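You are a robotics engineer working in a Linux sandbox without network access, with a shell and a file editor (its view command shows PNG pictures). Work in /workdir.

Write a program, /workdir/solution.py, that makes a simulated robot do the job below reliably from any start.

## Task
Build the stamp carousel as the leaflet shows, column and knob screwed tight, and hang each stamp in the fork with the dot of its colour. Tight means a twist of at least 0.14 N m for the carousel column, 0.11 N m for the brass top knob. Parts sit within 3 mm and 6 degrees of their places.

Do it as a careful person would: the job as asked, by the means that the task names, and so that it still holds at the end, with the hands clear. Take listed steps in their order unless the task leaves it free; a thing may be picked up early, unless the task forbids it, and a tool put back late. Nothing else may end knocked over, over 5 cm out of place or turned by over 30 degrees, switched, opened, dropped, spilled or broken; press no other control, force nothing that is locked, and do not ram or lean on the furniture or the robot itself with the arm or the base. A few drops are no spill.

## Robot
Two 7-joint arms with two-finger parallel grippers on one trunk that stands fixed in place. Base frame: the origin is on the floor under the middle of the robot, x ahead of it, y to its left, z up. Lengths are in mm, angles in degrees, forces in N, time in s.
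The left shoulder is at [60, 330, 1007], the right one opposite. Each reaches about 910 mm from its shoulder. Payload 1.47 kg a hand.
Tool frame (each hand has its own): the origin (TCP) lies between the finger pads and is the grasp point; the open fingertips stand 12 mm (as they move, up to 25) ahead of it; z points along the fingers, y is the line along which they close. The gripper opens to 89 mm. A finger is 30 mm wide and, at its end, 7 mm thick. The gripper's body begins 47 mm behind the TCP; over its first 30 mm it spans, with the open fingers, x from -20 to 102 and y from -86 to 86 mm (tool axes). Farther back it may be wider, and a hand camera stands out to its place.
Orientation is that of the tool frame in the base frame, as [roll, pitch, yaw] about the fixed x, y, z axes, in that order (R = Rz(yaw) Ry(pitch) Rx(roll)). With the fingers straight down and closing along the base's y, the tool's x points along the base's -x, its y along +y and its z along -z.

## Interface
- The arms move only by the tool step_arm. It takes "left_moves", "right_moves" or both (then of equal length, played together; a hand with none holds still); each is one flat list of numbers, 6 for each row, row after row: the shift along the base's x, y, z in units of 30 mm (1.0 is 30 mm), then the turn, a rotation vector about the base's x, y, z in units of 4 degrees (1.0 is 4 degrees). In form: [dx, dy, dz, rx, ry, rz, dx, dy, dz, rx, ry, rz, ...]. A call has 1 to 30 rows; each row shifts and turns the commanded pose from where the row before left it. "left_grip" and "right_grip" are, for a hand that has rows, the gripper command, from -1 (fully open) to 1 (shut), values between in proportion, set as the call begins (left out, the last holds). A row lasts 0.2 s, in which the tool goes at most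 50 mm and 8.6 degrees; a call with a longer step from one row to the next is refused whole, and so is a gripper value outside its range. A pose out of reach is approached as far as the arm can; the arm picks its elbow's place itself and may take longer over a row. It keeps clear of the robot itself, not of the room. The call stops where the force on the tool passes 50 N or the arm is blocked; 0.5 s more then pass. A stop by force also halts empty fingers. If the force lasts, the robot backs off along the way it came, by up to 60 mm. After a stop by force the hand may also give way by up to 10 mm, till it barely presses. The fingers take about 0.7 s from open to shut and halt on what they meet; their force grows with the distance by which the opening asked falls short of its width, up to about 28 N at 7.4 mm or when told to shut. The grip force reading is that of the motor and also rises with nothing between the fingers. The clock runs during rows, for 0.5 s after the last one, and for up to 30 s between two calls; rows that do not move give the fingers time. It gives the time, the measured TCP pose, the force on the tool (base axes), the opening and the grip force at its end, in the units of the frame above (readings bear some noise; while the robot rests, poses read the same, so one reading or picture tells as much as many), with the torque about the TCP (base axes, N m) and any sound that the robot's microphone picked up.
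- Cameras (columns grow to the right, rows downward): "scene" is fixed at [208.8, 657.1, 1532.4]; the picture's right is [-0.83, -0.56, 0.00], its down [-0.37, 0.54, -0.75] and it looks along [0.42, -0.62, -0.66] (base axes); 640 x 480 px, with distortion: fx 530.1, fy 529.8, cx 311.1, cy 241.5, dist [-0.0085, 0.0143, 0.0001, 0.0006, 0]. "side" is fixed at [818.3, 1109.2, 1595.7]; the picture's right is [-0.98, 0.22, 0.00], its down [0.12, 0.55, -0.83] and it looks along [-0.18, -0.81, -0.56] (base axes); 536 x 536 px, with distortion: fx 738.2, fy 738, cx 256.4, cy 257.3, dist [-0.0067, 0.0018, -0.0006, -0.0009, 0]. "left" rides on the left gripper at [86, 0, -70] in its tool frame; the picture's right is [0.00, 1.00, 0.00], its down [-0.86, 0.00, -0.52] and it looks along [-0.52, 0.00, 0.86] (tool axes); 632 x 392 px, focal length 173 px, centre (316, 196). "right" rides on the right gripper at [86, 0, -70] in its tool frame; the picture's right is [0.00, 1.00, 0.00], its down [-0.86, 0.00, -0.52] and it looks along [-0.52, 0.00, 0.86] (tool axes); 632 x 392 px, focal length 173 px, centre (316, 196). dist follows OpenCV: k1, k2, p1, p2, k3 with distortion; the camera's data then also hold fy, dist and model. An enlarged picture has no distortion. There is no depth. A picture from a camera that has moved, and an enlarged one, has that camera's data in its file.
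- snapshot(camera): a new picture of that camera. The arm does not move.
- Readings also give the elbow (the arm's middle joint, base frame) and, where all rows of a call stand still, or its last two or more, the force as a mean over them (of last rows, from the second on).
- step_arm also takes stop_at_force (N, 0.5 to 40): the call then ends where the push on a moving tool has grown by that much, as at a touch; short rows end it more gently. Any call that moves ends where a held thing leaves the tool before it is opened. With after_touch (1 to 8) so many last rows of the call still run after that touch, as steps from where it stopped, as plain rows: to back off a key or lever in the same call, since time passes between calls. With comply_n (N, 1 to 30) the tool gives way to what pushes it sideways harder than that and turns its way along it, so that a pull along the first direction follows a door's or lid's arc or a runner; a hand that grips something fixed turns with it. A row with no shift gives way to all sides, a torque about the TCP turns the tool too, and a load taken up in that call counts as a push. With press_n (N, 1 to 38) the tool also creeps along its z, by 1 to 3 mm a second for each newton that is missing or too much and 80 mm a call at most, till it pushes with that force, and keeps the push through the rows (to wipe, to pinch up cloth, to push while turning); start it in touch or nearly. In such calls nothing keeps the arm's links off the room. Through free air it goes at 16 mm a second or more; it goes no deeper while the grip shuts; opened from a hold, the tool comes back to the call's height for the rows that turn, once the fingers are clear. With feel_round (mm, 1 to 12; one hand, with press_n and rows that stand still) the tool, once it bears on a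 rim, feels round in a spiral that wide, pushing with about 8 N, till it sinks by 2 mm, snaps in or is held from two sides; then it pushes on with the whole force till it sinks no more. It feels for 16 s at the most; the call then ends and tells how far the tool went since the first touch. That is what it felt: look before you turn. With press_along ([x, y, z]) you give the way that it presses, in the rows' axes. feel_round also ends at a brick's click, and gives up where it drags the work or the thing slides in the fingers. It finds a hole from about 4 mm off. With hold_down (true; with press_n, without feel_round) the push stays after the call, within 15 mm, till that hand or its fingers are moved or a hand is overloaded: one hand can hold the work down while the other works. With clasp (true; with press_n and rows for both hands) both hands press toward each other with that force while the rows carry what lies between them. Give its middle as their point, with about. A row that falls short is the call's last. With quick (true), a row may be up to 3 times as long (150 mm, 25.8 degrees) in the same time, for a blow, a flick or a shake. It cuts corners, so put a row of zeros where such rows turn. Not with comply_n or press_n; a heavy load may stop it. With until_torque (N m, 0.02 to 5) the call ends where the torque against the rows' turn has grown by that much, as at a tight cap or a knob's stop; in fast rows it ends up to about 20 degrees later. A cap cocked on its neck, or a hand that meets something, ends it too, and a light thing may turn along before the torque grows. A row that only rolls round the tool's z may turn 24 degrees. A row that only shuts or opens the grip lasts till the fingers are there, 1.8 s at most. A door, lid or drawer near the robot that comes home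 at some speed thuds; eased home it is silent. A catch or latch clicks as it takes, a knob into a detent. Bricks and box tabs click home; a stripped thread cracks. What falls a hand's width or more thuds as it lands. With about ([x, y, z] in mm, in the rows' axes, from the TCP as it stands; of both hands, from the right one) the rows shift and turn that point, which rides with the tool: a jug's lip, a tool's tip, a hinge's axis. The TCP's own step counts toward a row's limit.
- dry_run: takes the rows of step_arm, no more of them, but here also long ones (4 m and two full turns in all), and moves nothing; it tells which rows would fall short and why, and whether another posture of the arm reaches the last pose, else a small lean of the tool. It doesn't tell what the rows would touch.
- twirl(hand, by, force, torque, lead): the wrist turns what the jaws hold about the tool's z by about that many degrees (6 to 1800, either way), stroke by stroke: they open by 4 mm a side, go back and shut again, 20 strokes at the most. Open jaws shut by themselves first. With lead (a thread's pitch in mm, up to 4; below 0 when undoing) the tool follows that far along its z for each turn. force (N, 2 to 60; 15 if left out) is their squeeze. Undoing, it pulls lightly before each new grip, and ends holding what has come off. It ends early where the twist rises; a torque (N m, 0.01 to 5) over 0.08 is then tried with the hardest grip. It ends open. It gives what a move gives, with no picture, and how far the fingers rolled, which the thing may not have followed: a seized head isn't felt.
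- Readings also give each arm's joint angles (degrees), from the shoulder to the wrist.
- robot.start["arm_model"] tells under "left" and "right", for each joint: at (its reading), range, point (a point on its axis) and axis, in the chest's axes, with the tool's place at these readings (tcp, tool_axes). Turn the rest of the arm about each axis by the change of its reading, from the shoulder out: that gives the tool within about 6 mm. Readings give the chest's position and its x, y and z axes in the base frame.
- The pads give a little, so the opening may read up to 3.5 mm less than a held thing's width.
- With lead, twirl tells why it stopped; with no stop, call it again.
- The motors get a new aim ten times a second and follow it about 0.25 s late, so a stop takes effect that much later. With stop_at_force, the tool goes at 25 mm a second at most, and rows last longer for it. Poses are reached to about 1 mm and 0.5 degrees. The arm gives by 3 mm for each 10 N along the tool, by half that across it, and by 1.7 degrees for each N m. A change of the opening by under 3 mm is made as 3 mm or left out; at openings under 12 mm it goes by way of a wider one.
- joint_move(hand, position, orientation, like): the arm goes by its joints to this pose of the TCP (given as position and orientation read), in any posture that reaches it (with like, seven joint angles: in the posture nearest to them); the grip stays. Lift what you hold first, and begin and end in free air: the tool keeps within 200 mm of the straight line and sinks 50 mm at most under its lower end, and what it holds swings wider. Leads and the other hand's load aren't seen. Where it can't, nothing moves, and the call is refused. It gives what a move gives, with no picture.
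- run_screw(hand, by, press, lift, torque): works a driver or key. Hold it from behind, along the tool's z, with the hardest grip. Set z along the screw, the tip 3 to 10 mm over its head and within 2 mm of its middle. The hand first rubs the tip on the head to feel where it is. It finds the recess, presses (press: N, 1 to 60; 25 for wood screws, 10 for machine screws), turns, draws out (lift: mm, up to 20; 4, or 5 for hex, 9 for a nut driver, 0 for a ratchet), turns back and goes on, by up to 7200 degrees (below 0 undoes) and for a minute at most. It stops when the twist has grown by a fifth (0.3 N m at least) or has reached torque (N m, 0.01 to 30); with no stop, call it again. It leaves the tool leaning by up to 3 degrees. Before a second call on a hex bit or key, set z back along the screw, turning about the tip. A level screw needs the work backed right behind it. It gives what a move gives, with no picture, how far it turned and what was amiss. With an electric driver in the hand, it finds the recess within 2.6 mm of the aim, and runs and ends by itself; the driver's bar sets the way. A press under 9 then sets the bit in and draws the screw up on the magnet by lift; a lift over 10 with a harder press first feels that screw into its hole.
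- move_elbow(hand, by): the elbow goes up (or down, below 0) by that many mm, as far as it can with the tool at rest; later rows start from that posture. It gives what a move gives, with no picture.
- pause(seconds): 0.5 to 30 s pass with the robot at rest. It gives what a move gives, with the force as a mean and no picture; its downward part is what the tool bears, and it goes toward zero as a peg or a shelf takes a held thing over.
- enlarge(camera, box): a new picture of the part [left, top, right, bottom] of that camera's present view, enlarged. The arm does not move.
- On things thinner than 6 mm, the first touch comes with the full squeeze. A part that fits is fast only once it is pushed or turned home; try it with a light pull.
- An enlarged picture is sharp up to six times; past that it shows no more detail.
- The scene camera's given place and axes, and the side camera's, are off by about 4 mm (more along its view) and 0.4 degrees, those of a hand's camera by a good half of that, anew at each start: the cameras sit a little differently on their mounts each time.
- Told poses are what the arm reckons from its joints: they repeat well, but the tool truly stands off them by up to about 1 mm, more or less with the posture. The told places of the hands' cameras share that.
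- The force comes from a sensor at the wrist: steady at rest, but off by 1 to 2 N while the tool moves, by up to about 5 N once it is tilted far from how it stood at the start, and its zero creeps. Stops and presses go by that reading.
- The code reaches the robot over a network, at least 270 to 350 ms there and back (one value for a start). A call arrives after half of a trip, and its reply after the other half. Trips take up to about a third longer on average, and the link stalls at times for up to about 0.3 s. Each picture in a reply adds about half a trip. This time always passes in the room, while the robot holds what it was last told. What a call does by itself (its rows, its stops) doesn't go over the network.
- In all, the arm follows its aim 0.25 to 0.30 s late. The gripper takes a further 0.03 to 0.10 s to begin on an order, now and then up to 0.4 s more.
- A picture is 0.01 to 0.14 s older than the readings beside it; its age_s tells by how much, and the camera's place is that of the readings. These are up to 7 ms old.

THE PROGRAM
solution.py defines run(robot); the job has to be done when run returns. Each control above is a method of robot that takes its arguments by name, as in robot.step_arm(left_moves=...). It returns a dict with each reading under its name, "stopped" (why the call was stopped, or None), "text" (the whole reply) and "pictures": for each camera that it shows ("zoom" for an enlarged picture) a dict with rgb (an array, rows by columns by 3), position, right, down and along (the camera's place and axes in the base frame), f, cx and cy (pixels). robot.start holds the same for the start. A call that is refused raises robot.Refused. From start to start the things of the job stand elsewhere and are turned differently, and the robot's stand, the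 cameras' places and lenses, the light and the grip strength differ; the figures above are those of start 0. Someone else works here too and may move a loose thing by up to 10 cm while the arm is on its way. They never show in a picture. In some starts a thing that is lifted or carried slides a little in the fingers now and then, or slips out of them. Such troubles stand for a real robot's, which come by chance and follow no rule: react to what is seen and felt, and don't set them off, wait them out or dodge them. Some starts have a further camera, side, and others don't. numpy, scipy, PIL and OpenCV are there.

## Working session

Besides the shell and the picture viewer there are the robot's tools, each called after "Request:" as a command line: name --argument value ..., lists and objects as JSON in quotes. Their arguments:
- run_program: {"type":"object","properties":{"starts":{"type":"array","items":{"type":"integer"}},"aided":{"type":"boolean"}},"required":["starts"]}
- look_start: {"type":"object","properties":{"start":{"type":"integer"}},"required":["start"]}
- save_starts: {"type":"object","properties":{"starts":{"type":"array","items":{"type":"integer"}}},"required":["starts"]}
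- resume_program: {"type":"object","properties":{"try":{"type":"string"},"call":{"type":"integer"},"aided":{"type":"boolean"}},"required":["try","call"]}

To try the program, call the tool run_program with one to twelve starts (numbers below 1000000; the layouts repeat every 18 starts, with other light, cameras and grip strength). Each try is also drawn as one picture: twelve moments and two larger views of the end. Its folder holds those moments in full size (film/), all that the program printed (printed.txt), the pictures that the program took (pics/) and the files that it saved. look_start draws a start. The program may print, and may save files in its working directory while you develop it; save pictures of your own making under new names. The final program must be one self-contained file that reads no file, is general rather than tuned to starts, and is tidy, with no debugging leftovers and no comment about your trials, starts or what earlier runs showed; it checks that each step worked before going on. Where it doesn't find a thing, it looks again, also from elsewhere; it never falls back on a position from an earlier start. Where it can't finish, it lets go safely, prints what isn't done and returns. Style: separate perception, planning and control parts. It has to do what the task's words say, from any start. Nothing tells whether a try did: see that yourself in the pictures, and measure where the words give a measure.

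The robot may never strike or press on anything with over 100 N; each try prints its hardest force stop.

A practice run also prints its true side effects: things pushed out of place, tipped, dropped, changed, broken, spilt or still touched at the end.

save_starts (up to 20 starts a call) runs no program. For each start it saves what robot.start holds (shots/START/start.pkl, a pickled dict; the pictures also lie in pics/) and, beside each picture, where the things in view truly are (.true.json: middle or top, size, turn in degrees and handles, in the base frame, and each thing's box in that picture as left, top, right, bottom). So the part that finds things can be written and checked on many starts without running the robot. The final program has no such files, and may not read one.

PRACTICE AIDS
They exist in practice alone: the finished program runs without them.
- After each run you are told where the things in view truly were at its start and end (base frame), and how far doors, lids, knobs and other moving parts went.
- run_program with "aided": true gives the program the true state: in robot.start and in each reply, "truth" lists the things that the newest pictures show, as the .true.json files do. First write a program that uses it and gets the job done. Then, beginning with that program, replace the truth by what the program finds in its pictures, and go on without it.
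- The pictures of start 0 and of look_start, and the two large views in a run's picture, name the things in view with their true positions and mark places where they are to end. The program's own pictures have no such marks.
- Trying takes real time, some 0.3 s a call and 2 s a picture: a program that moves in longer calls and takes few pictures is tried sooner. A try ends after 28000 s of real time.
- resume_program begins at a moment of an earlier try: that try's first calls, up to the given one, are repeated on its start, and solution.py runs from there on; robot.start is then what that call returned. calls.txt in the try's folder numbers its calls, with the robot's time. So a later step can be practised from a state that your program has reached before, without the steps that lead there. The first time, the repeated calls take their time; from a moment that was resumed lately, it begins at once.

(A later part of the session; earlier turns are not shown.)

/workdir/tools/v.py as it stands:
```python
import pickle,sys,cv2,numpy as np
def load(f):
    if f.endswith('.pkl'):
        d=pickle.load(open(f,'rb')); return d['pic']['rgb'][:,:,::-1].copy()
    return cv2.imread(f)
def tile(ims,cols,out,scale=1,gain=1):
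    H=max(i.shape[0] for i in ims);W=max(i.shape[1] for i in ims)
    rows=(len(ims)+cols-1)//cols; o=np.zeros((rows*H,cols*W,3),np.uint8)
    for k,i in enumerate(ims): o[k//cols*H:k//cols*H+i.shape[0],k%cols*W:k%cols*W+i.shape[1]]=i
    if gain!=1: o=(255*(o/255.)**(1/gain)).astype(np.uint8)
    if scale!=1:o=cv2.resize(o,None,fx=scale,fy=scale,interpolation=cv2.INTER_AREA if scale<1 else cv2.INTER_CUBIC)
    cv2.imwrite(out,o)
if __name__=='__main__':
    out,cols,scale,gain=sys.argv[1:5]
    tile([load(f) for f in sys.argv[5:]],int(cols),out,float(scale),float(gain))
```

```bash
cd /workdir && cat src/p3_planning.py src/p4_control.py
```

```text
# ======================================================================================
# Planning: reach, clearance, routes, viewpoints, grasps and resting spots
# ======================================================================================

UP = np.array([0.0, 0.0, 1.0])
WRIST_BACK, WRIST_ASIDE, UPPER_ARM, FOREARM, REACH = 246.4, 76.0, 297.6, 351.2, 640.0
AMPLE = 30.0                    # clearances are counted up to this
LEANS = (0, 10, 20, 30, 40)
SPINS = np.arange(0, 360, 15)
ENTRY_RING, ENTRY_LIFT = 100.0, 10.0    # where a stamp begins its way into the fork


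def unit(vectors):
    return vectors / (np.linalg.norm(vectors, axis=-1, keepdims=True) + 1e-9)


def dot(a, b):
    return (a * b).sum(-1, keepdims=True)


class Posture:
    """The arm's shape at a stack of hand poses, with the elbow up."""

    def __init__(self, hand, poses):
        tool = tool_frame(poses)
        along = tool[:, :3, 2]
        flange = tool[:, :3, 3] - WRIST_BACK * along - SHOULDERS[hand]
        forearm = unit(flange * (1, 1, 0)) - 0.05 * UP
        for _ in range(3):
            outward = unit(forearm - dot(forearm, along) * along)
            wrist = flange - WRIST_ASIDE * outward
            span = np.linalg.norm(wrist, axis=1, keepdims=True)
            bend = np.arccos(np.clip((FOREARM ** 2 + span ** 2 - UPPER_ARM ** 2) / (2 * FOREARM * span), -1, 1))
            pitch = np.arcsin(wrist[:, 2:] / span) - bend - np.radians(12.75)
            level = unit(wrist * (1, 1, 0))
            forearm = level * np.cos(pitch) + UP * np.sin(pitch)
        self.span, self.level, self.forearm, self.wrist = span[:, 0], level, forearm, wrist + SHOULDERS[hand]
        self.wrist_bend = np.degrees(np.arccos(np.clip(dot(forearm, along)[:, 0], -1, 1)))
        self.wrist_roll = np.degrees(np.arccos(np.clip(dot(outward, tool[:, :3, 0])[:, 0], -1, 1)))
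        bent_to = unit(along - dot(along, forearm) * forearm)
        overhand = dot(bent_to, level * np.sin(pitch) - UP * np.cos(pitch))[:, 0] > 0.2
        self.regular = (self.wrist_bend > 14) & overhand & (self.span > 280)
        self.reachable = self.regular & (self.span < REACH) & (self.wrist_roll < 150)

    @property
    def strain(self):
        return (2 * ramp(self.span, REACH - 25, REACH) + 2 * ramp(self.wrist_roll, 100, 150)
                + self.wrist_roll / 180 + 2 * ramp(self.wrist_bend, 30, 14))


def bearing(hand, place):
    return np.degrees(np.arctan2(place[1] - SHOULDERS[hand][1], place[0] - SHOULDERS[hand][0]))


def unwound(hand, q):
    """The same pose with its azimuth within half a turn of the arm's own direction."""
    toward = bearing(hand, q)
    return np.r_[q[:3], toward + wrap(q[3] - toward), q[4]]


def within_reach(hand, poses):
    """The poses drawn toward the shoulder by as much as they lie out of reach."""
    poses = np.array(poses, float)
    for _ in range(3):
        posture = Posture(hand, poses)
        poses[:, :3] -= posture.level * 1.05 * np.maximum(posture.span - REACH, 0)[:, None]
    return poses


def clearance(scene, hand, poses, opening, load=None, without=()):
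    """For each pose: the least gap between hand, forearm or load and all that stands about."""
    skin = hand_skin(int(round(opening)))
    if load:
        skin = np.concatenate([skin, carry(load[1], load[0].skin)])
    posture = Posture(hand, poses)
    forearm = posture.wrist[:, None] - posture.forearm[:, None] * np.arange(0, 240, 30)[:, None]
    points = np.concatenate([carry(tool_frame(poses), skin), forearm], 1)
    girth = np.tile(np.r_[np.zeros(len(skin)), np.full(forearm.shape[1], 58.0)], len(poses))
    owner = np.repeat(np.arange(len(poses)), points.shape[1])
    points = points.reshape(-1, 3)
    bottom = points[:, 2] - girth
    gaps = np.minimum(bottom.reshape(len(poses), -1).min(1) - scene.floor(), AMPLE)
    for part in scene.placed(without):
        corners = carry(part.pose, np.concatenate([solid.corners for solid in part.bulk]))
        low, high = corners.min(0) - AMPLE, corners.max(0) + AMPLE
        near = np.flatnonzero(bottom < high[2])
        for axis in (1, 0):
            along = points[near, axis]
            near = near[(along + girth[near] > low[axis]) & (along - girth[near] < high[axis])]
        if len(near):
            local = carry(inverse(part.pose), points[near])
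            np.minimum.at(gaps, owner[near], np.min([s.distance(local) for s in part.bulk], 0) - girth[near])
    wall = (scene.wall() - points[:, 0] - girth).reshape(len(poses), -1).min(1)
    return np.minimum(gaps, wall)


def measure(poses, stride, swing):
    """The length walked along these poses, in steps of so many mm or degrees."""
    steps = np.diff(poses, axis=0)
    lengths = np.maximum(np.linalg.norm(steps[:, :3], axis=1) / stride, np.hypot(steps[:, 3], steps[:, 4]) / swing)
    return np.r_[0, np.cumsum(lengths + 1e-9)]


def resample(poses, walked, stops):
    return np.stack([np.interp(stops, walked, column) for column in np.transpose(poses)], -1)


def plan_route(scene, hand, start, goal, opening, load=None):
    """Poses from start to goal: up, across and down, where possible over all the loose things."""
    goal = unwound(hand, goal)
    skin = hand_skin(int(round(opening)))
    if load:
        skin = np.concatenate([skin, carry(load[1], load[0].skin)])
    hang = start[2] - carry(tool_frame(start), skin)[:, 2].min()
    is_far = np.linalg.norm(goal[:2] - start[:2]) > 40
    wanted = min(20.0, clearance(scene, hand, np.array([start, goal]), opening, load).min() - 1)
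    routes = []
    for rise, inward in itertools.product((0, 25, 50, 80, 120, 170, 230), (0, 90, 180)):
        height = max(start[2], goal[2]) + rise
        above = [np.r_[q[:2], height, q[3:]] for q in (start, goal)]
        middle = shifted((above[0] + above[1]) / 2, (-inward, 0, 0))
        corners = np.array([start, above[0], middle, above[1], goal])
        too_low = max(0.0, scene.tallest_loose() + 15 + hang - height) * is_far
        routes.append((measure(corners, 1, np.inf)[-1] + 4 * too_low, corners))
    if not is_far:
        routes.append((0.0, np.array([start, goal])))
    best = (-np.inf, None)
    for _, corners in sorted(routes, key=lambda route: route[0]):
        walked = measure(corners, 9, 4)
        poses = resample(corners, walked, np.linspace(0, walked[-1], int(walked[-1]) + 3))
        poses[1:-1] = within_reach(hand, poses[1:-1])
        if Posture(hand, poses[1:-1]).regular.all():
            gap = clearance(scene, hand, poses[1:-1], opening, load).min()
            if gap >= wanted:
                return poses
            best = max(best, (gap, poses), key=lambda option: option[0])
    if best[0] < min(4.0, wanted):
        raise Trouble("there is no free way for the %s hand" % hand)
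    return best[1]


def plan_viewpoint(scene, hand, view, part, wish, distance, tilts=None, sight=None):
    """A hand pose from which the camera sees the part well, turned much as the wished pose is.

    The sight, if given, is the wished direction of the part in the picture (down, right)."""
    targets = carry(part.pose, np.concatenate([solid.corners[::7] for solid in part.marks]))
    middle = (targets.min(0) + targets.max(0)) / 2
    options = np.array(list(itertools.product(
        (0, -25, 25, -50, 50, -90, 90, -130, 130), tilts or (wish[4],), (1, 1.2, 1.45, 1.8),
        (-36, -26, -14, 0), (0, -20, 20, -40, 40))), float)
    turn, tilt, far, down, right = options.T
    poses = np.c_[np.zeros((len(options), 3)), wish[3] + turn, tilt]
    eyes = tool_frame(poses) @ CAMERA_MOUNT
    rays = unit(np.c_[np.tan(np.radians(right)), np.tan(np.radians(down)), np.ones(len(options))])
    rays = np.einsum("nij,nj->ni", eyes[:, :3, :3], rays)
    poses[:, :3] = middle - distance * far[:, None] * rays - eyes[:, :3, 3]
    posture = Posture(hand, poses)
    cost = np.abs(turn) / 25 + np.abs(tilt - wish[4]) / 10 + 6 * (far - 1) + posture.strain / 2
    if sight is None:
        cost += 12 * (1 + rays[:, 2]) + np.abs(right) / 20
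    else:
        cost += np.hypot(down - sight[0], right - sight[1]) / 10
    order = [k for k in np.argsort(cost) if posture.reachable[k]]
    best = (np.inf, None)
    for first in range(0, len(order), 30):
        batch = order[first:first + 30]
        for k, gap in zip(batch, clearance(scene, hand, poses[batch], view.opening, view.load)):
            if cost[k] >= best[0]:
                return best[1]
            if gap > 15:
                trial = View(view.camera, tool_frame(poses[k]), view.opening, view.load)
                hidden = 1 - trial.shows(trial.cover(scene, part), targets).mean()
                best = min(best, (cost[k] + 20 * hidden, poses[k]), key=lambda option: option[0])
    if best[1] is None:
        raise Trouble("the %s hand can't get a view of the %s" % (hand, part.name))
    return best[1]


def plan_label_view(scene, hand, view, stamp):
    """A hand pose from which the camera faces one of the stamp's long sides."""
    middle, poses, costs = stamp.place + 10 * UP, [], []
    for side, swing, slope, distance, turn, tilt in itertools.product(
            (-90, 90), (0, -35, 35), (45, 55), (220, 290), range(-120, 121, 30), (0, 20, 35)):
        ray = heading(yaw_of(stamp.pose) + side + swing) * np.cos(np.radians(slope)) + UP * np.sin(np.radians(slope))
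        q = np.array([0, 0, 0, bearing(hand, middle) + turn, tilt])
        eye = tool_frame(q) @ CAMERA_MOUNT
        sight = -ray @ eye[:3, :3]
        if sight[2] > 0.65 and -0.7 < sight[1] / sight[2] < 0.05:
            poses.append(shifted(q, middle + distance * ray - eye[:3, 3]))
            costs.append(abs(swing) / 35 + slope / 10 + distance / 70 + abs(turn) / 60 - 4 * sight[2])
    poses = np.array(poses)[np.argsort(costs)]
    poses = poses[Posture(hand, poses).reachable]
    for q in poses[clearance(scene, hand, poses, view.opening) > 20] if len(poses) else ():
        trial = View(view.camera, tool_frame(q), view.opening)
        if trial.shows(trial.cover(scene, stamp), carry(stamp.pose, stamp.solids[0].corners)).all():
            return q
    raise Trouble("the %s's label can't be seen" % stamp.name)


def opening_for(part):
    return part.width + 22.0


def hover_for(part):
    """How far over its grasp the hand waits and looks."""
    return part.height - part.lowest_tip + 28.0


def grasp_frame(part, lean, spin):
    """The part's frame in the tool's, held as deep as the fingertips' lower corner allows."""
    sine, cosine = np.sin(np.radians(lean)), np.cos(np.radians(lean))
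    aside = -10 * sine
    depth = FINGERTIP - (part.grip_height - part.lowest_tip - (12 + aside) * sine) / cosine
    tool = tool_frame((0, 0, part.grip_height, spin, lean)) @ frame((-aside, 0, -min(depth, FINGERTIP - 3)))
    return inverse(tool)


def holding_pose(part, pose, grasp):
    """The hand pose that brings the held part to this pose; exact at the point where it joins."""
    joint = np.array([0, 0, STAMP_HANG - 10 if part.name.endswith("stamp") else 0.0])
    q = tool_pose(pose @ inverse(grasp))
    return shifted(q, carry(pose, joint) - carry(tool_frame(q) @ grasp, joint))


def stage_costs(scene, hand, part, poses, stages, spare=0.0):
    """The cost of working at each pose, infinite where it can't be done.

    The stages are the shifts from the pose that the hand must reach too."""
    cost = (poses[:, 4] / 10) ** 2
    for shift in stages:
        posture = Posture(hand, poses + np.r_[shift, 0, 0])
        cost = cost + np.where(posture.reachable & (posture.span < REACH - spare), posture.strain / len(stages), np.inf)
    for shift in stages:
        alive = np.flatnonzero(np.isfinite(cost))
        if len(alive):
            gaps = clearance(scene, hand, poses[alive] + np.r_[shift, 0, 0], opening_for(part), without=[part])
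            cost[alive] += np.where(gaps > 1.0 + spare / 8, ramp(gaps, 20, 0) * 4 / len(stages), np.inf)
    return cost


def grasp_costs(scene, hand, part, pose, stages, leans=LEANS, spare=0.0):
    """stage_costs for each lean (rows) and spin (columns) of the hand on the part at this pose."""
    cost = np.full((len(LEANS), len(SPINS)), np.inf)
    for row, lean in enumerate(LEANS):
        if lean in leans:
            poses = np.array([tool_pose(pose @ inverse(grasp_frame(part, lean, spin))) for spin in SPINS])
            cost[row] = stage_costs(scene, hand, part, poses, stages, spare)
    return cost


def table_costs(scene, hand, part, pose, spare=0.0):
    return grasp_costs(scene, hand, part, pose, [0 * UP, hover_for(part) * UP], spare=spare)


def entry_shift(scene, seat):
    """From a stamp's seat to where it begins its way in."""
    return unit((seat[:3, 3] - scene.wheel.place) * (1, 1, 0)) * (ENTRY_RING - FORK_RING) + ENTRY_LIFT * UP


def seat_costs(scene, hand, part, seat=None, spare=0.0):
    seat = scene.seat(part) if seat is None else seat
    if part in scene.stamps:
        stages = [0 * UP, entry_shift(scene, seat), 35 * UP]
        return grasp_costs(scene, hand, part, seat, stages, LEANS[:4], spare)
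    stages = [0 * UP, (40 if part is scene.wheel else 22) * UP]
    return grasp_costs(scene, hand, part, seat, stages, LEANS[:3] if part is scene.wheel else (0,), spare)


def free_spots(scene, part):
    """Places for the part amid the others, where the table surely is; the nearest come first."""
    others = scene.placed(without=[part, scene.leaflet])
    low, high = scene.table_span
    spots = np.array(list(itertools.product(np.arange(low[0], high[0], 22), np.arange(low[1], high[1], 22), [TABLE])))
    room = np.min([np.linalg.norm(spots[:, :2] - other.place[:2], axis=1) - other.radius for other in others], 0)
    room = np.minimum(room, np.linalg.norm(spots[:, :2] - scene.foot.place[:2], axis=1) - 105)
    room = np.minimum(room, -carry(inverse(frame(scene.leaflet.place, yaw_of(scene.leaflet.pose))), spots)[:, 0])
    order = np.argsort(np.linalg.norm(spots - scene.foot.place, axis=1))
    return spots[order][room[order] > part.radius + 25]


class Transfer:
    """One carry: which hand takes the part how, and the pose at which it lets go."""

    def __init__(self, hand, lean, spin, target, is_final):
        self.hand, self.lean, self.spin, self.target, self.is_final = hand, lean, spin, target, is_final


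def turn_table(first, second):
    """Costs of two works with one grasp, by (lean, spin at the first, turn of the part between)."""
    return np.stack([first + np.roll(second, -k, 1) for k in range(len(SPINS))], -1)


def cheapest(costs, hands):
    """(cost, hand, lean, spin, turn) of the least entry among the hands' turn tables."""
    index = np.unravel_index(np.argmin(costs), costs.shape)
    return costs[index], hands[index[0]], LEANS[index[1]], SPINS[index[2]], SPINS[index[3]]


def plan_transfer(scene, part, turn_costs, bias, aside=False):
    """The next carry of a part: to its seat if one grasp does for both ends, else to a spot between.

    turn_costs rates each turn of the part on its seat, bias each (hand, lean, spin). With aside,
    the part only has to get away from the foot."""
    hands = list(SHOULDERS)
    takes = [table_costs(scene, hand, part, part.pose) + bias[k] for k, hand in enumerate(hands)]
    best = (np.inf, None)
    if not aside:
        seat = scene.seat(part)
        puts = [seat_costs(scene, hand, part) for hand in hands]
        cost, hand, lean, spin, turn = cheapest(np.array(list(map(turn_table, takes, puts))) + turn_costs, hands)
        best = (cost, Transfer(hand, lean, spin, seat @ frame(yaw=turn), True))
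    usable = 0
    for spot in free_spots(scene, part):
        if best[0] < 18 + usable / 3 or usable == 30:
            break
        rests = [table_costs(scene, hand, part, frame(spot), spare=8.0) for hand in hands]
        costs = np.array(list(map(turn_table, takes, rests)))
        if not aside:
            onward = np.array(list(map(turn_table, puts, rests))).min((0, 1, 2))
            costs = costs + np.min([np.roll(onward, k) + turn_costs[k] for k in range(len(SPINS))], 0)
        cost, hand, lean, spin, turn = cheapest(costs, hands)
        usable += np.isfinite(cost)
        if cost + 14 < best[0]:
            best = (cost + 14, Transfer(hand, lean, spin, frame(spot, turn), False))
    if not np.isfinite(best[0]):
        raise Trouble("no grasp can bring the %s to its place" % part.name)
    return best[1]


def plan_rest(scene, hand, part, grasp):
    """A pose on the table at which the hand can put down what it holds."""
    best = (np.inf, None)
    for count, spot in enumerate(free_spots(scene, part)):
        poses = np.array([holding_pose(part, frame(spot, yaw), grasp) for yaw in SPINS])
        costs = stage_costs(scene, hand, part, poses, [0 * UP, hover_for(part) * UP], 8.0) + count / 10
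        best = min(best, (costs.min(), frame(spot, SPINS[costs.argmin()])), key=lambda option: option[0])
    if not np.isfinite(best[0]):
        raise Trouble("there is no room to put down the " + part.name)
    return best[1]


def wheel_turn_costs(scene):
    """For each turn of the wheel on the column: how awkward the stamps' carries would then be."""
    bare = Scene()
    bare.leaflet.pose, bare.wheel.pose, bare.is_surveyed = scene.leaflet.pose, scene.seat(scene.wheel), True
    bare.forks, total = {COLOURS[0]: 0.0}, np.zeros(len(SPINS))
    takes = {stamp: [table_costs(bare, hand, stamp, stamp.pose) for hand in SHOULDERS]
             for stamp in scene.stamps if stamp.pose is not None}
    for k, direction in enumerate(SPINS):
        bare.forks[COLOURS[0]] = direction
        puts = np.array([seat_costs(bare, hand, bare.stamps[0]) for hand in SHOULDERS])
        for stamp in takes:
            turn = (k - int(scene.forks[stamp.paint] // 15)) % len(SPINS)
            total[turn] += min((puts + takes[stamp]).min(), puts.min() + 16, 40)
    return (total - total.min()) / 3


def plan_screwing(scene, part, hand_now):
    """The hand and the upright pose on the part's axis from which to screw it."""
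    options = []
    for hand in SHOULDERS:
        q = tool_pose(part.pose @ inverse(grasp_frame(part, 0, 0)))
        q[3:] = bearing(hand, q), 0.0
        poses = np.array([q + (0, 0, 0, turn, 0) for turn in range(-135, 136, 45)])
        cost = stage_costs(scene, hand, part, poses, [0 * UP]).max()
        options.append((cost + 5 * (hand != hand_now), hand, q))
    cost, hand, q = min(options, key=lambda option: option[0])
    if not np.isfinite(cost):
        raise Trouble("no hand can stand upright over the " + part.name)
    return hand, q


def poke_pattern(step, rings):
    """Sideways offsets on a hexagonal grid, from the middle outward."""
    ticks = range(-rings, rings + 1)
    offsets = [step * (a * heading(0) + b * heading(60)) for a in ticks for b in ticks if abs(a + b) <= rings]
    return sorted(offsets, key=lambda offset: (round(np.linalg.norm(offset), 3), np.arctan2(offset[1], offset[0])))


# ======================================================================================
# Control: one arm's moves, grips and pictures
# ======================================================================================

STILL = [0.0] * 6


class Dropped(Trouble):
    """The held part has left the fingers."""


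class Arm:
    def __init__(self, robot, hand, readings):
        self.robot, self.hand, self.readings = robot, hand, readings
        self.camera = Camera()
        self.load = None        # (part, its frame in the tool's) while something is held
        model = robot.start["arm_model"][hand]
        self.roll_sense = np.sign(np.dot(model["axis"][6], model["tool_axes"][2]))

    def call(self, control, **arguments):
        try:
            reply = getattr(self.robot, control)(**arguments)
        except self.robot.Refused as refusal:
            raise Trouble("%s was refused: %s" % (control, refusal))
        self.readings.update(reply)
        return reply

    def reading(self, name):
        return np.array(self.readings[self.hand + "_" + name], float)

    @property
    def opening(self):
        return float(self.reading("width"))

    @property
    def tool(self):
        roll, pitch, yaw = self.reading("orientation")
        return frame(self.reading("position"), yaw, pitch, roll)

    @property
    def q(self):
        """The hand's pose, with the azimuth on the turn that the wrist's last joint is on."""
        q = tool_pose(self.tool)
        guess = bearing(self.hand, q) - self.roll_sense * self.reading("joint angles")[6]
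        q[3] = guess + wrap(q[3] - guess)
        return q

    @property
    def view(self):
        return View(self.camera, self.tool, self.opening, self.load)

    def play(self, poses, rests=2, **options):
        """Go through the poses, one a row. Returns why the move was stopped, or None."""
        tools = np.concatenate([self.tool[None], tool_frame(poses)])
        turns = Rotation.from_matrix(tools[1:, :3, :3] @ tools[:-1, :3, :3].transpose(0, 2, 1))
        rows = np.c_[np.diff(tools[:, :3, 3], axis=0) / 30, turns.as_rotvec(degrees=True) / 4].tolist()
        rows += [STILL] * rests
        for first in range(0, len(rows), 30):
            moves = {self.hand + "_moves": [value for row in rows[first:first + 30] for value in row]}
            stopped = self.call("step_arm", **moves, **options)["stopped"]
            self.check_load()
            if stopped:
                return stopped
        return None

    def check_load(self):
        if self.load and self.opening < self.load[0].width - 5:
            part, self.load = self.load[0], None
            part.pose = frame(self.reading("position") * (1, 1, 0) + TABLE * UP)
            raise Dropped("the %s slipped out of the fingers" % part.name)

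    def follow(self, route, stride=36.0):
        """Go along a route in free air, starting and ending softly."""
        walked = measure(route, stride, 7.0)
        count = int(np.ceil(walked[-1] + 1.5))
        pace = np.minimum(np.minimum(np.arange(1, count + 1), np.arange(count, 0, -1)) / 2.3, 1)
        stopped = self.play(resample(route, walked, walked[-1] * np.cumsum(pace) / pace.sum()))
        if stopped or np.linalg.norm(self.q[:3] - route[-1][:3]) > 6 or abs(wrap(self.q[3] - route[-1][3])) > 4:
            raise Trouble("the %s hand did not get there (%s)" % (self.hand, stopped))

    def line(self, goal, stride):
        start = self.q
        goal = np.r_[goal[:3], start[3] + wrap(goal[3] - start[3]), goal[4]]
        return np.linspace(start, goal, int(measure(np.array([start, goal]), stride, 5.0)[-1]) + 2)

    def move(self, goal, stride=20.0):
        self.follow(self.line(goal, stride), stride)

    def settle(self, goal, tolerance=0.2):
        """Take up what is left between the measured pose and the goal."""
        for _ in range(3):
            if np.linalg.norm(self.q[:3] - goal[:3]) < tolerance and np.abs(wrap(self.q[3:] - goal[3:])).max() < 0.15:
                return
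            self.play(self.line(goal, 10.0)[1:])

    def feel(self, goal, force=3.0, stride=1.0):
        """Move in a straight line until something is touched. Returns whether it was."""
        return bool(self.play(self.line(goal, stride)[1:], rests=0, stop_at_force=force))

    def set_fingers(self, opening):
        command = float(np.clip(1 - 2 * opening / 89, -1, 1))
        self.call("step_arm", **{self.hand + "_moves": STILL, self.hand + "_grip": command})

    def open(self, opening):
        self.load = None
        if abs(self.opening - opening) > 3:
            self.set_fingers(opening)

    def twist(self):
        """The torque on the tool about its own z."""
        return float(self.reading("wrist_torque") @ self.tool[:3, 2])

    def picture(self, points=None, box=None):
        """A picture enlarged on these points or on a box of the camera's view, else the whole view."""
        if points is not None:
            pixels = self.view.project(points)
            low, high = np.clip(pixels.min(0) - 6, 0, PICTURE), np.clip(pixels.max(0) + 6, 0, PICTURE)
            half = np.array(PICTURE) / 2 * max(((high - low) / PICTURE).max(), 1 / 6)
            middle = np.clip((low + high) / 2, half, PICTURE - half)
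            box = np.r_[middle - half, middle + half].round()
        if box is None:
            data = self.call("snapshot", camera=self.hand)["pictures"][self.hand]
        else:
            data = self.call("enlarge", camera=self.hand, box=[int(edge) for edge in box])["pictures"]["zoom"]
        self.check_load()
        return Picture(self.camera, data, self.opening, self.load)
```

```bash
cd /workdir && cat src/p5_job.py
```

```text
# ======================================================================================
# The job
# ======================================================================================

SURVEY = {"right": [(470, -60, 1120, 0, 35), (450, -330, 1120, 0, 35)],
          "left": [(450, 330, 1120, 0, 35), (470, 60, 1120, 0, 35)]}
SECOND_SURVEY = {"right": [(560, -230, 1120, 0, 35), (370, -130, 1120, 0, 35), (400, -470, 1120, 0, 35)],
                 "left": [(400, 470, 1120, 0, 35), (370, 130, 1120, 0, 35), (560, 230, 1120, 0, 35)]}
SURVEY_BOX = (96, 0, 536, 273)
PARKED = {"left": (400, 500, 1130, 25, 0), "right": (400, -500, 1130, -25, 0)}
FOUND = 0.38                    # the least match at which a part counts as seen
THREADS = {"column": (1.25, 0.14, 8.5), "knob": (1.0, 0.11, 5.0)}   # lead, least twist, free drop


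def extent(part, pose, margin=0.0):
    """Points that span a part at this pose, for framing a picture."""
    corners = carry(pose, np.concatenate([solid.corners for solid in part.marks]))
    return np.concatenate([corners + margin * heading(angle) for angle in (0, 90, 180, 270)])


class Job:
    def __init__(self, robot):
        readings = dict(robot.start)
        self.arms = {hand: Arm(robot, hand, readings) for hand in SHOULDERS}
        self.arm = None
        self.scene = Scene()
        self.chance = np.random.default_rng(0)
        self.failures = 0       # in the step at hand; plans are varied the more, the more there were

    # ---- getting about ----

    def travel(self, goal):
        arm = self.arm
        route = plan_route(self.scene, arm.hand, arm.q, np.asarray(goal, float), arm.opening, arm.load)
        arm.follow(route, 28.0 if arm.load else 36.0)

    def park(self):
        if self.arm:
            self.travel(PARKED[self.arm.hand])
            self.arm = None

    def use(self, hand):
        """One arm works at a time; the other waits at its side."""
        if self.arm is not self.arms[hand]:
            self.park()
            self.arm = self.arms[hand]
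        return self.arm

    # ---- finding and measuring ----

    def survey(self, poses):
        pictures = []
        for hand in sorted(poses, key=lambda name: self.arms[name] is not self.arm):
            arm = self.use(hand)
            for q in poses[hand]:
                self.travel(q)
                pictures.append(arm.picture(box=SURVEY_BOX))
            if not self.scene.is_surveyed:
                learn_table_tint(pictures[-len(poses[hand]):])
        return pictures

    def calibrate(self, hand):
        """Find how the hand's camera sits on its mount, from views of the foot with the hand turned."""
        arm, scene, pictures = self.use(hand), self.scene, []
        toward = bearing(hand, scene.foot.place)
        for turn, tilt, distance, sight in ((0, 30, 270, (-14, 20)), (0, 30, 370, (-26, -20)), (-110, 0, 270, None),
                                            (0, 0, 270, (0, 0)), (110, 0, 270, None)):
            wish = (0, 0, 0, toward + turn, tilt)
            self.travel(plan_viewpoint(scene, hand, arm.view, scene.foot, wish, distance, sight=sight))
            pictures.append(arm.picture(extent(scene.foot, scene.foot.pose, 14)))
        look = Look(scene, scene.foot, pictures)
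        for reach in (10.0, 2.0):
            pose = look.fit(scene.foot.pose, (8, 8, 1, 0, 0, 0), reach=reach, mount=(3, 3, 4, 0.3, 0.3, 0.3))
            scene.foot.pose = frame(pose[:3, 3] * (1, 1, 0) + TABLE * UP)
        if min(Look(scene, scene.foot, [picture]).match(pose, slack=1.0, marks=True)[0] for picture in pictures) < FOUND:
            arm.camera.error = np.eye(4)
            raise Trouble("the views of the foot don't agree")

    def take_stock(self):
        scene = self.scene
        for hand in SHOULDERS:
            self.use(hand)
            self.arm.move(np.r_[self.arm.q[:2], 1130, self.arm.q[3:]])
        pictures = self.survey(SURVEY) + (self.survey(SECOND_SURVEY) if self.failures else [])
        scene.leaflet.pose = find_leaflet(scene, pictures)
        if scene.leaflet.pose is None or not self.spot(scene.foot, pictures, WORK_AREA):
            raise Trouble("the leaflet or the foot was not found")
        for hand in sorted(SHOULDERS, key=lambda name: self.arms[name] is not self.arm):
            self.calibrate(hand)
        missing = [part for part in scene.parts[2:] if not self.spot(part, pictures, WORK_AREA)]
        if missing:
            more = self.survey(SECOND_SURVEY)
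            for part in missing:
                self.spot(part, more, WORK_AREA)
        places = [part.place for part in scene.placed(without=[scene.leaflet])]
        scene.table_span, scene.is_surveyed = (np.min(places, 0), np.max(places, 0)), True

    def spot(self, part, pictures, area, least=FOUND):
        """Look for a part standing in an area of the table, and note what is seen of it."""
        scene = self.scene
        score, pose = find_upright(scene, part, pictures, area)
        if score < least:
            return False
        self.note(part, pose, pictures)
        return True

    def note(self, part, pose, pictures):
        """Take over a new pose, keeping track of the label's side and the forks' colours."""
        scene, before = self.scene, part.pose
        if part in scene.stamps:
            if before is not None and abs(wrap(yaw_of(pose) - yaw_of(before))) > 90:
                pose = pose @ frame(yaw=180)
            if before is None or abs(wrap(yaw_of(pose) - yaw_of(before))) > 30:
                part.label = 0.0
            part.label += label_evidence(scene, part, pictures, pose)
            if part.label < 0:
                pose, part.label = pose @ frame(yaw=180), -part.label
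        part.pose = pose
        if part is scene.wheel:
            if before is not None:
                part.pose = pose @ frame(yaw=60 * round(float(wrap(yaw_of(before) - yaw_of(pose))) / 60))
            scene.forks = read_dots(scene, pictures)[0]

    def look_at(self, part, distance, margin, wish=None):
        """A picture of a part from a good viewpoint."""
        arm = self.arm
        tilts = None if arm.load else (0, 15, 30)
        wish = arm.q if wish is None else wish
        self.travel(plan_viewpoint(self.scene, arm.hand, arm.view, part, wish, distance, tilts))
        return arm.picture(extent(part, part.pose, margin))

    def nearest_arm(self, part):
        spans = {hand: np.linalg.norm(part.place - SHOULDERS[hand]) - 80 * (self.arms[hand] is self.arm)
                 for hand in SHOULDERS}
        return self.use(min(spans, key=spans.get))

    def find(self, part):
        """Look for a part round where it was, then all over the table."""
        if part.pose is not None:
            arm = self.nearest_arm(part)
            arm.open(89)
            toward = bearing(arm.hand, part.place)
            pictures = [self.look_at(part, 300, 130, (0, 0, 0, toward + turn, 15)) for turn in (-40, 40)]
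            if self.spot(part, pictures, around(part.place, 135), FOUND + 0.1):
                return
        part.pose, pictures = None, []
        for poses in (SURVEY, SECOND_SURVEY):
            pictures += self.survey(poses)
            if self.spot(part, pictures, WORK_AREA):
                return
        raise Trouble("the %s was not found" % part.name)

    def read_label(self, stamp):
        """Look at a stamp's long side until it is clear which one bears the label."""
        arm = self.nearest_arm(stamp)
        for _ in range(2):
            if stamp.label > 0.5:
                return
            self.travel(plan_label_view(self.scene, arm.hand, arm.view, stamp))
            if not self.spot(stamp, [arm.picture(extent(stamp, stamp.pose, 25))], around(stamp.place, 15)):
                self.find(stamp)

    def moved_things(self):
        """The loose parts in plain view that are not where they were."""
        picture, scene, moved = self.arm.picture(), self.scene, []
        for part in scene.placed(without=[scene.leaflet]):
            if not part.mounted and not (part is scene.foot and scene.column.mounted):
                look = Look(scene, part, [picture])
                points = carry(part.pose, part.skin)
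                in_view = picture.shows(look.covers[0], points).mean() > 0.8 and picture.scale(part.place) > 0.6
                if in_view and look.match(part.pose, grid(4.5, 1.5)).max() < 0.2:
                    moved.append(part)
        return moved

    def measure_load(self, picture):
        """See how the part sits in the fingers now."""
        arm = self.arm
        part, grasp = arm.load
        look = Look(self.scene, part, [picture])
        pivot = picture.tool @ frame(carry(grasp, (0, 0, part.grip_height)))
        spin = 3.0 if len(part.yaws) > 1 else 0.0
        pose = look.fit(picture.tool @ grasp, (1.0, 0.3, 1.0, 0.3, 1.0, spin), pivot, reach=2.5)
        arm.load = (part, inverse(picture.tool) @ pose)

    def measure_base(self, base, wish, turns):
        """Measure the foot or the mounted wheel from close by; all that is on it goes along."""
        scene = self.scene
        distance = 190 if base is scene.foot else 150
        pictures = [self.look_at(base, distance, 12, wish + (0, 0, 0, turn, 0)) for turn in turns]
        look = Look(scene, base, pictures)
        score, pose = best_turn(look, base.pose, (0,) if base is scene.foot else range(-24, 25, 4), grid(6, 1.5), marks=True)
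        pose = look.fit(pose, (3, 3, 1, 0, 0, 0 if base is scene.foot else 3), reach=2.5)
        if look.match(pose, marks=True)[0] < FOUND:
            raise Trouble("the %s is not where it was" % base.name)
        self.move_carousel(base, pose)

    def move_carousel(self, base, pose):
        scene = self.scene
        change = pose @ inverse(base.pose)
        for part in scene.placed():
            if part.mounted or part is scene.foot:
                part.pose = change @ part.pose

    # ---- taking and putting ----

    def pick(self, part, plan):
        """Take the part. Returns False, with the hand empty, if things stand otherwise than planned."""
        arm, scene = self.use(plan.hand), self.scene
        grasp, planned = grasp_frame(part, plan.lean, plan.spin), part.pose
        arm.open(opening_for(part))
        self.travel(raised(holding_pose(part, planned, grasp), hover_for(part)))
        moved = [other for other in self.moved_things() if other is not part]
        if not self.spot(part, [arm.picture(extent(part, planned, 14))], around(part.place, 12), FOUND + 0.07):
            moved.append(part)
        for other in moved:
            self.find(other)
        if moved or np.linalg.norm(part.place - planned[:3, 3]) > 6 or abs(wrap(yaw_of(part.pose) - yaw_of(planned))) > 9:
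            return False
        goal = holding_pose(part, part.pose, grasp)
        arm.move(raised(goal, hover_for(part) - 20))
        if arm.feel(goal, 4.0, 5.0):
            arm.move(raised(arm.q, hover_for(part)))
            self.find(part)
            raise Trouble("the fingers met something on the way to the " + part.name)
        arm.settle(goal, 0.35)
        grasp = inverse(arm.tool) @ part.pose
        grasp = frame((0, -carry(grasp, (0, 0, part.grip_height))[1], 0)) @ grasp
        arm.set_fingers(0)
        if abs(arm.opening - part.width) > 3.5:
            arm.open(opening_for(part))
            arm.move(raised(goal, hover_for(part)))
            self.find(part)
            raise Trouble("the grip on the %s failed" % part.name)
        arm.load, part.pose = (part, grasp), None
        arm.move(within_reach(arm.hand, [raised(goal, 25)])[0], 12.0)
        return True

    def release(self, part):
        """Open the fingers, note where the part stays, and rise clear of it."""
        arm = self.arm
        part.pose = arm.tool @ arm.load[1]
        arm.open(opening_for(part))
        arm.move(within_reach(arm.hand, [raised(arm.q, hover_for(part) - 10)])[0])

    def set_down(self, target):
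        arm = self.arm
        part = arm.load[0]
        self.travel(raised(holding_pose(part, target, arm.load[1]), 25))
        self.measure_load(arm.picture(extent(part, arm.tool @ arm.load[1], 12)))
        goal = holding_pose(part, target, arm.load[1])
        if arm.feel(raised(goal, 4), 3.0, 4.0) or not arm.feel(raised(goal, -4), 2.5):
            raise Trouble("the table was not felt where it should be")
        self.release(part)
        part.pose = frame(part.place * (1, 1, 0) + TABLE * UP, yaw_of(part.pose))

    def fetch(self, part, turn_costs, aside=False):
        """Get the part into a hand that can mount it, by way of the table if need be. Returns its target."""
        for _ in range(7):
            if part.pose is None:
                self.find(part)
            if part in self.scene.stamps and part.label <= 0.5:
                self.read_label(part)
            bias = self.chance.uniform(0, 3 * self.failures, (2, len(LEANS), len(SPINS)))
            bias += np.array([self.arms[hand] is not self.arm for hand in SHOULDERS])[:, None, None]
            plan = plan_transfer(self.scene, part, turn_costs, bias, aside)
            if self.pick(part, plan):
                if plan.is_final:
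                    return plan.target
                self.set_down(plan.target)
                if aside:
                    return None
        raise Trouble("the %s could not be taken" % part.name)

    # ---- the leaflet's steps ----

    def thread_on(self, part, base, above, rim, step):
        """Lower the held part onto its peg: the top of the peg and the rim that it can catch on lie so
        high over its seat. Where it does catch, it is lifted and tried a step aside."""
        arm, scene = self.arm, self.scene
        yaw = yaw_of(self.fetch(part, wheel_turn_costs(scene) if part is scene.wheel else np.zeros(len(SPINS))))
        arm = self.arm
        self.measure_base(base, holding_pose(part, scene.seat(part) @ frame(yaw=yaw), arm.load[1]), (60, -30))
        seat = scene.seat(part) @ frame(yaw=yaw)
        self.travel(raised(holding_pose(part, seat, arm.load[1]), above + 8))
        self.measure_load(arm.picture(extent(part, arm.tool @ arm.load[1], 10)))
        goal = holding_pose(part, seat, arm.load[1])
        arm.settle(raised(goal, above + 4))
        if rim < above:
            arm.feel(raised(goal, rim + 2.5), 3.0, 2.0)
        for offset in poke_pattern(step, 3):
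            aim = shifted(goal, offset)
            arm.settle(raised(aim, rim + 2), 0.15)
            arm.feel(raised(aim, rim - 4), 3.0)
            if arm.q[2] < goal[2] + rim - 2.5:
                arm.feel(raised(aim, -3), 3.0, 1.5)
                return arm.q[2] - goal[2]
            arm.play([raised(arm.q, 3)], rests=0)
        raise Trouble("the %s would not go on" % part.name)

    def start_thread(self, part):
        base, above = (self.scene.foot, 14.0) if part is self.scene.column else (self.scene.wheel, 11.0)
        height = self.thread_on(part, base, above, above, 1.0)
        part.pose, part.mounted = self.scene.seat(part) @ frame(height * UP), True
        self.arm.open(part.width + 10)

    def screw(self, part):
        scene = self.scene
        lead, least, _ = THREADS[part.name]
        hand, q = plan_screwing(scene, part, self.arm.hand)
        arm = self.use(hand)
        arm.settle(np.r_[q[:3], arm.q[3], 0])
        for _ in range(6):
            reply = arm.call("twirl", hand=hand, by=720, force=25, torque=least + 0.06, lead=lead)
            if reply["stopped"]:
                break
        part.pose = scene.seat(part)
        twist = self.tighten(part, least + 0.06)
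        arm.open(opening_for(part))
        arm.move(within_reach(hand, [raised(arm.q, hover_for(part) - 15)])[0])
        if twist < least + 0.015:
            raise Trouble("the %s took a twist of only %.2f N m" % (part.name, twist))

    def tighten(self, part, aim):
        """Turn on with the hardest grip until the wrist feels the twist aimed at. Returns the most felt."""
        arm = self.arm
        arm.open(part.width + 10)
        q = plan_screwing(self.scene, part, arm.hand)[1]
        arm.move(np.r_[arm.q[:3], arm.q[3] + (q[3] + 20 - arm.q[3]) / 2, 0])
        arm.move(q + (0, 0, 0, 20, 0))
        arm.settle(q + (0, 0, 0, 20, 0))
        slack, most = arm.twist(), 0.0
        arm.set_fingers(0)
        for _ in range(16):
            arm.call("step_arm", **{arm.hand + "_moves": [0, 0, 0, 0, 0, -2.5 / 4] + STILL * 2})
            most = max(most, abs(arm.twist() - slack))
            if most >= aim:
                break
        return most

    def clear_foot(self):
        """Move away what the wheel would overhang or crowd."""
        scene = self.scene
        for part in [scene.knob, *scene.stamps]:
            if part.pose is not None and np.linalg.norm(part.place - scene.foot.place) < 132:
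                self.fetch(part, None, aside=True)

    def mount_wheel(self):
        scene = self.scene
        height = self.thread_on(scene.wheel, scene.foot, 33.0, 22.0, 0.55)
        if height > 2.5:
            raise Trouble("the wheel jams on the pin")
        self.release(scene.wheel)
        scene.wheel.pose, scene.wheel.mounted = scene.seat(scene.wheel) @ frame(yaw=yaw_of(scene.wheel.pose)), True

    def hang(self, stamp):
        scene = self.scene
        self.fetch(stamp, np.where(SPINS == 0, 0, np.inf))
        arm = self.arm
        self.measure_base(scene.wheel, holding_pose(stamp, scene.seat(stamp), arm.load[1]), (0,))
        self.measure_load(arm.picture(extent(stamp, arm.tool @ arm.load[1], 12)))
        seat = scene.seat(stamp)
        goal = holding_pose(stamp, seat, arm.load[1])
        entry = shifted(goal, entry_shift(scene, seat))
        self.travel(entry)
        arm.settle(entry)
        if arm.feel(raised(goal, ENTRY_LIFT), 3.0, 3.0):
            arm.move(entry, 8.0)
            raise Trouble("the %s met something on its way into the fork" % stamp.name)
        arm.feel(raised(goal, -3), 2.5)
        self.release(stamp)
        stamp.pose, stamp.mounted = seat, True

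    # ---- the whole ----

    def attempt(self, step, *arguments, tries=4):
        for self.failures in range(tries):
            try:
                return step(*arguments)
            except Trouble as trouble:
                print("trouble:", trouble)
                if self.failures == tries - 1:
                    raise
                self.free_hand()

    def free_hand(self):
        """Put back on the table whatever is still held."""
        arm = self.arm
        if arm and arm.load:
            arm.move(within_reach(arm.hand, [raised(arm.q, 20)])[0], 10.0)
            self.set_down(plan_rest(self.scene, arm.hand, *arm.load))

    def build(self):
        scene = self.scene
        self.attempt(self.take_stock)
        self.attempt(self.start_thread, scene.column)
        self.attempt(self.screw, scene.column)
        self.attempt(self.clear_foot)
        self.attempt(self.mount_wheel)
        self.attempt(self.start_thread, scene.knob)
        self.attempt(self.screw, scene.knob)
        for stamp in scene.stamps:
            self.attempt(self.hang, stamp)
        self.park()


def run(robot):
    job = Job(robot)
    try:
        job.build()
    except Trouble as trouble:
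        print("not done:", trouble)
```

```bash
cd /workdir && cat dev/hooks.py && cat tools/build.sh && cat dev/off.py && ls runs/ | tail -8 && ls runs/011_start7 && wc -l runs/011_start*/log.txt
```

```text
# ======== DEV HOOKS ========
import pickle, time, os, traceback
np.set_printoptions(precision=2,suppress=True,linewidth=220)
_LOG=open('log.txt','w'); _S=dict(job=None,truth={},n=0,fit=0,t=0,depth=0)
def log(*a):
    print('%4d %6.1f'%(_S['n'],_S['t']),' '*_S['depth'],*a,file=_LOG); _LOG.flush()
_TN={'leaflet':'stamp carousel leaflet','foot':'iron carousel foot','wheel':'carousel wheel','column':'carousel column','knob':'brass top knob'}
def _err(part,pose):
    t=_S['truth'].get(_TN.get(part.name,part.name.replace('stamp','office stamp')))
    if not t or pose is None: return ''
    c=carry(pose,(0,0,part.height/2)); m=60 if part.name=='wheel' else 360
    y=((yaw_of(pose)-t['yaw']-(30 if m==60 else 0)+m/2)%m-m/2) if len(part.yaws)>1 else 0
    return 'ERR %s yaw %.1f tilt %s'%(c-t['centre'],y,t['tilt'])
def _short(a):
    if isinstance(a,Part): return a.name
    if isinstance(a,Transfer): return 'T(%s lean %d spin %d %s %s)'%(a.hand,a.lean,a.spin,a.target[:3,3].round(),a.is_final)
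    if isinstance(a,np.ndarray): return str(a[:3,3].round(1))+' %.1f/%.1f'%(yaw_of(a),lean_of(a)) if a.shape==(4,4) else (str(a.round(1)) if a.size<7 else '')
    if isinstance(a,(list,dict,Picture)): return ''
    if isinstance(a,tuple): return '('+','.join(_short(x) for x in a)+')'
    if isinstance(a,float): return '%.2f'%a
    return str(a)
def _trace(cls,name,post=None):
    f=getattr(cls,name)
    def g(self,*a,**k):
        log('>',name,*map(_short,a)); _S['depth']+=1
        try: r=f(self,*a,**k)
        finally: _S['depth']-=1
        x=post(self,a,r) if post else ''
        if r is not None and not isinstance(r,(Picture,list)) or x: log('<',name,_short(r),x)
        return r
    setattr(cls,name,g)
for _n in 'take_stock survey find read_label pick set_down fetch thread_on start_thread screw tighten clear_foot mount_wheel hang free_hand release'.split()+list(globals().get('_MORE',[])):
    if hasattr(Job,_n): _trace(Job,_n)
_trace(Job,'calibrate',lambda s,a,r:'cam %s %s foot %s'%(s.arm.camera.error[:3,3],Rotation.from_matrix(s.arm.camera.error[:3,:3]).as_rotvec(degrees=True),_err(s.scene.foot,s.scene.foot.pose)))
_trace(Job,'measure_base',lambda s,a,r:_short(a[0].pose)+' '+_err(a[0],a[0].pose))
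_ml=Job.measure_load
def _measure_load(s,*a,**k):
    part,g0=s.arm.load; r=_ml(s,*a,**k); g1=s.arm.load[1]; G=(0,0,part.grip_height)
    log('load',part.name,'d',carry(g1,G)-carry(g0,G),'rot',Rotation.from_matrix(g1[:3,:3]@g0[:3,:3].T).as_rotvec(degrees=True),'end',g1[:3,3]-g0[:3,3],'w',s.arm.opening,_err(part,s.arm.tool@g1)); return r
Job.measure_load=_measure_load
_fu=find_upright
def find_upright(scene,part,pictures,area):
    s,p=_fu(scene,part,pictures,area); log('seen',part.name,'%.2f'%s,_short(p) if p is not None else '',_err(part,p)); return s,p
_mt=Job.moved_things
def _moved(s):
    r=_mt(s)
    if r: log('MOVED?',[p.name for p in r])
    return r
Job.moved_things=_moved
_call=Arm.call
def _c(s,control,**k):
    r=_call(s,control,**k); _S['n']+=1; _S['t']=r.get('time',_S['t'])
    for t in r.get('truth') or []: _S['truth'][t['name']]=t
    if control not in('enlarge','snapshot'):
        o={a:b for a,b in k.items() if 'moves' not in a and a!='hand'}; n=len(k.get(s.hand+'_moves',[]))//6
        log('.',s.hand[0],control[:5],n,o or '',s.q.round(1),'F',s.reading('force'),'tw %.3f'%s.twist(),'w',s.opening,'el',s.reading('elbow')[2],'J',s.reading('joint angles')[[2,4,5,6]].round(),
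            *[(a,r[a]) for a in r if a in('fingers rolled',) or 'sound' in a or 'heard' in a],'STOP '+r['stopped'][:150] if r.get('stopped') else '')
    return r
Arm.call=_c
_pi=Picture.__init__
def _pinit(s,camera,data,*a,**k):
    _pi(s,camera,data,*a,**k); s.rgb=data['rgb']; s.n=_S['n']
Picture.__init__=_pinit
_fit=Look.fit
def _f(s,pose,*a,**k):
    r=_fit(s,pose,*a,**k); os.makedirs('fit',exist_ok=True); _S['fit']+=1
    if len(s.pictures)<3 or 'mount' in k:
      for pic,cover in s:
        im=(255*(pic.rgb[:,:,::-1]/255.)**(1/1.4)).astype(np.uint8).copy()
        for P,c in((pose,(0,0,255)),(r,(0,255,0))):
            pts=carry(P,outline(pic,s.part.marks,P,2.0)[0])
            if len(pts):
              for p in pic.project(pts[pic.shows(cover,pts)]): cv2.circle(im,(int(p[0]*16),int(p[1]*16)),12,c,-1,cv2.LINE_AA,4)
        cv2.imwrite('fit/%04d_%s.jpg'%(pic.n,s.part.name.split()[0]),im)
    return r
Look.fit=_f
def _dump(job,name):
    st=dict(scene=job.scene,cams={h:a.camera for h,a in job.arms.items()},loads={h:a.load for h,a in job.arms.items()},hand=job.arm and job.arm.hand)
    def plain(o):
        if isinstance(o,Part): return o.name
    d=dict(poses={p.name:(p.pose,p.mounted,p.label) for p in job.scene.parts},scene={k:v for k,v in job.scene.__dict__.items() if k in('forks','table_span','is_surveyed')},
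           cams={h:a.camera.__dict__ for h,a in job.arms.items()},loads={h:a.load and (a.load[0].name,a.load[1]) for h,a in job.arms.items()},hand=st['hand'],truth=_S['truth'])
    os.makedirs('st',exist_ok=True); pickle.dump(d,open('st/%s.pkl'%name,'wb'))
def _restore(job,f):
    d=pickle.load(open(f,'rb')); by={p.name:p for p in job.scene.parts}
    for n,(a,b,c) in d['poses'].items(): by[n].pose,by[n].mounted,by[n].label=a,b,c
    job.scene.__dict__.update(d['scene'])
    for h,a in job.arms.items():
        a.camera.__dict__.update(d['cams'][h]); a.load=d['loads'][h] and (by[d['loads'][h][0]],d['loads'][h][1])
    job.arm=d['hand'] and job.arms[d['hand']]
_ap=Arm.picture
def _pic(s,*a,**k):
    r=_ap(s,*a,**k); _dump(_S['job'],'p%04d'%_S['n']); return r
Arm.picture=_pic
_att=Job.attempt
def _attempt(s,step,*a,**k):
    _S['step']=_S.get('step',-1)+1
    if _RESUME and _S['step']<_RESUME[1]: return
    if _STOP is not None and _S['step']>=_STOP: raise Trouble('dev stop')
    _dump(s,'step%02d'%_S['step']); log('=== STEP',_S['step'],'call',_S['n'])
    return _att(s,step,*a,**k)
Job.attempt=_attempt
_print=print
def print(*a,**k):
    if 'file' not in k: log('PRINT',*a)
    _print(*a,**k)
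_ji=Job.__init__
def _jinit(s,robot):
    _ji(s,robot); _S['job']=s
    if _RESUME: _restore(s,'/workdir/runs/%s/st/step%02d.pkl'%_RESUME[:2]); _S['n']=_RESUME[2]
Job.__init__=_jinit
_run=run
def run(robot):
    for t in robot.start.get('truth') or []: _S['truth'][t['name']]=t
    t0=time.process_time()
    try: _run(robot)
    except Exception:
        log(traceback.format_exc()); _print(traceback.format_exc()[-400:])
    _print('end t=%.0f calls=%d cpu=%.0f'%(_S['t'],_S['n'],time.process_time()-t0))
#!/bin/bash
# build.sh final | dev [STOP] [RESUME tuple]
cd /workdir
cat src/p*.py > solution.py
if [ "$1" = dev ]; then printf '\n_STOP=%s\n_RESUME=%s\n' "${2:-None}" "${3:-None}" >> solution.py; cat dev/hooks.py >> solution.py; fi
python3 -m py_compile solution.py && echo built
import sys,glob,pickle,time,importlib.util
sys.path[:0]=['tools']
src=''.join(open(f).read() for f in sorted(glob.glob('/workdir/src/p*.py')))
exec(compile(src,'sol','exec'),globals())
from v import tile
np.set_printoptions(precision=2,suppress=True,linewidth=200)
TN={'leaflet':'stamp carousel leaflet','foot':'iron carousel foot','wheel':'carousel wheel','column':'carousel column','knob':'brass top knob'}
def tname(p): return TN.get(p.name,p.name.replace('stamp','office stamp'))
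def LP(f,cam,hand):
    d=pickle.load(open(f,'rb')); p=Picture(cam,d['pic'],d['state'][hand+'_width']); p.rgb=d['pic']['rgb']; return p
def draw(pic,items,gain=1.4,cover=None):
    im=(255*(pic.rgb[:,:,::-1]/255.)**(1/gain)).astype(np.uint8).copy()
    if cover is not None: im[cover>4000]=im[cover>4000]//2+np.array([0,0,90],np.uint8)
    for solids,pose in items:
        rim,_=outline(pic,solids,pose,3.0)
        for p in pic.project(carry(pose,rim)): cv2.circle(im,(int(p[0]*16),int(p[1]*16)),10,(0,255,0),-1,cv2.LINE_AA,4)
    return im
010_start31
010_start32
010_start33
010_start34
011_start1
011_start10
011_start3
011_start7
calls.txt
film
film.png
fit
log.txt
pics
printed.txt
solution.py
st
   565 runs/011_start1/log.txt
   129 runs/011_start10/log.txt
    33 runs/011_start3/log.txt
   235 runs/011_start7/log.txt
   962 total
```

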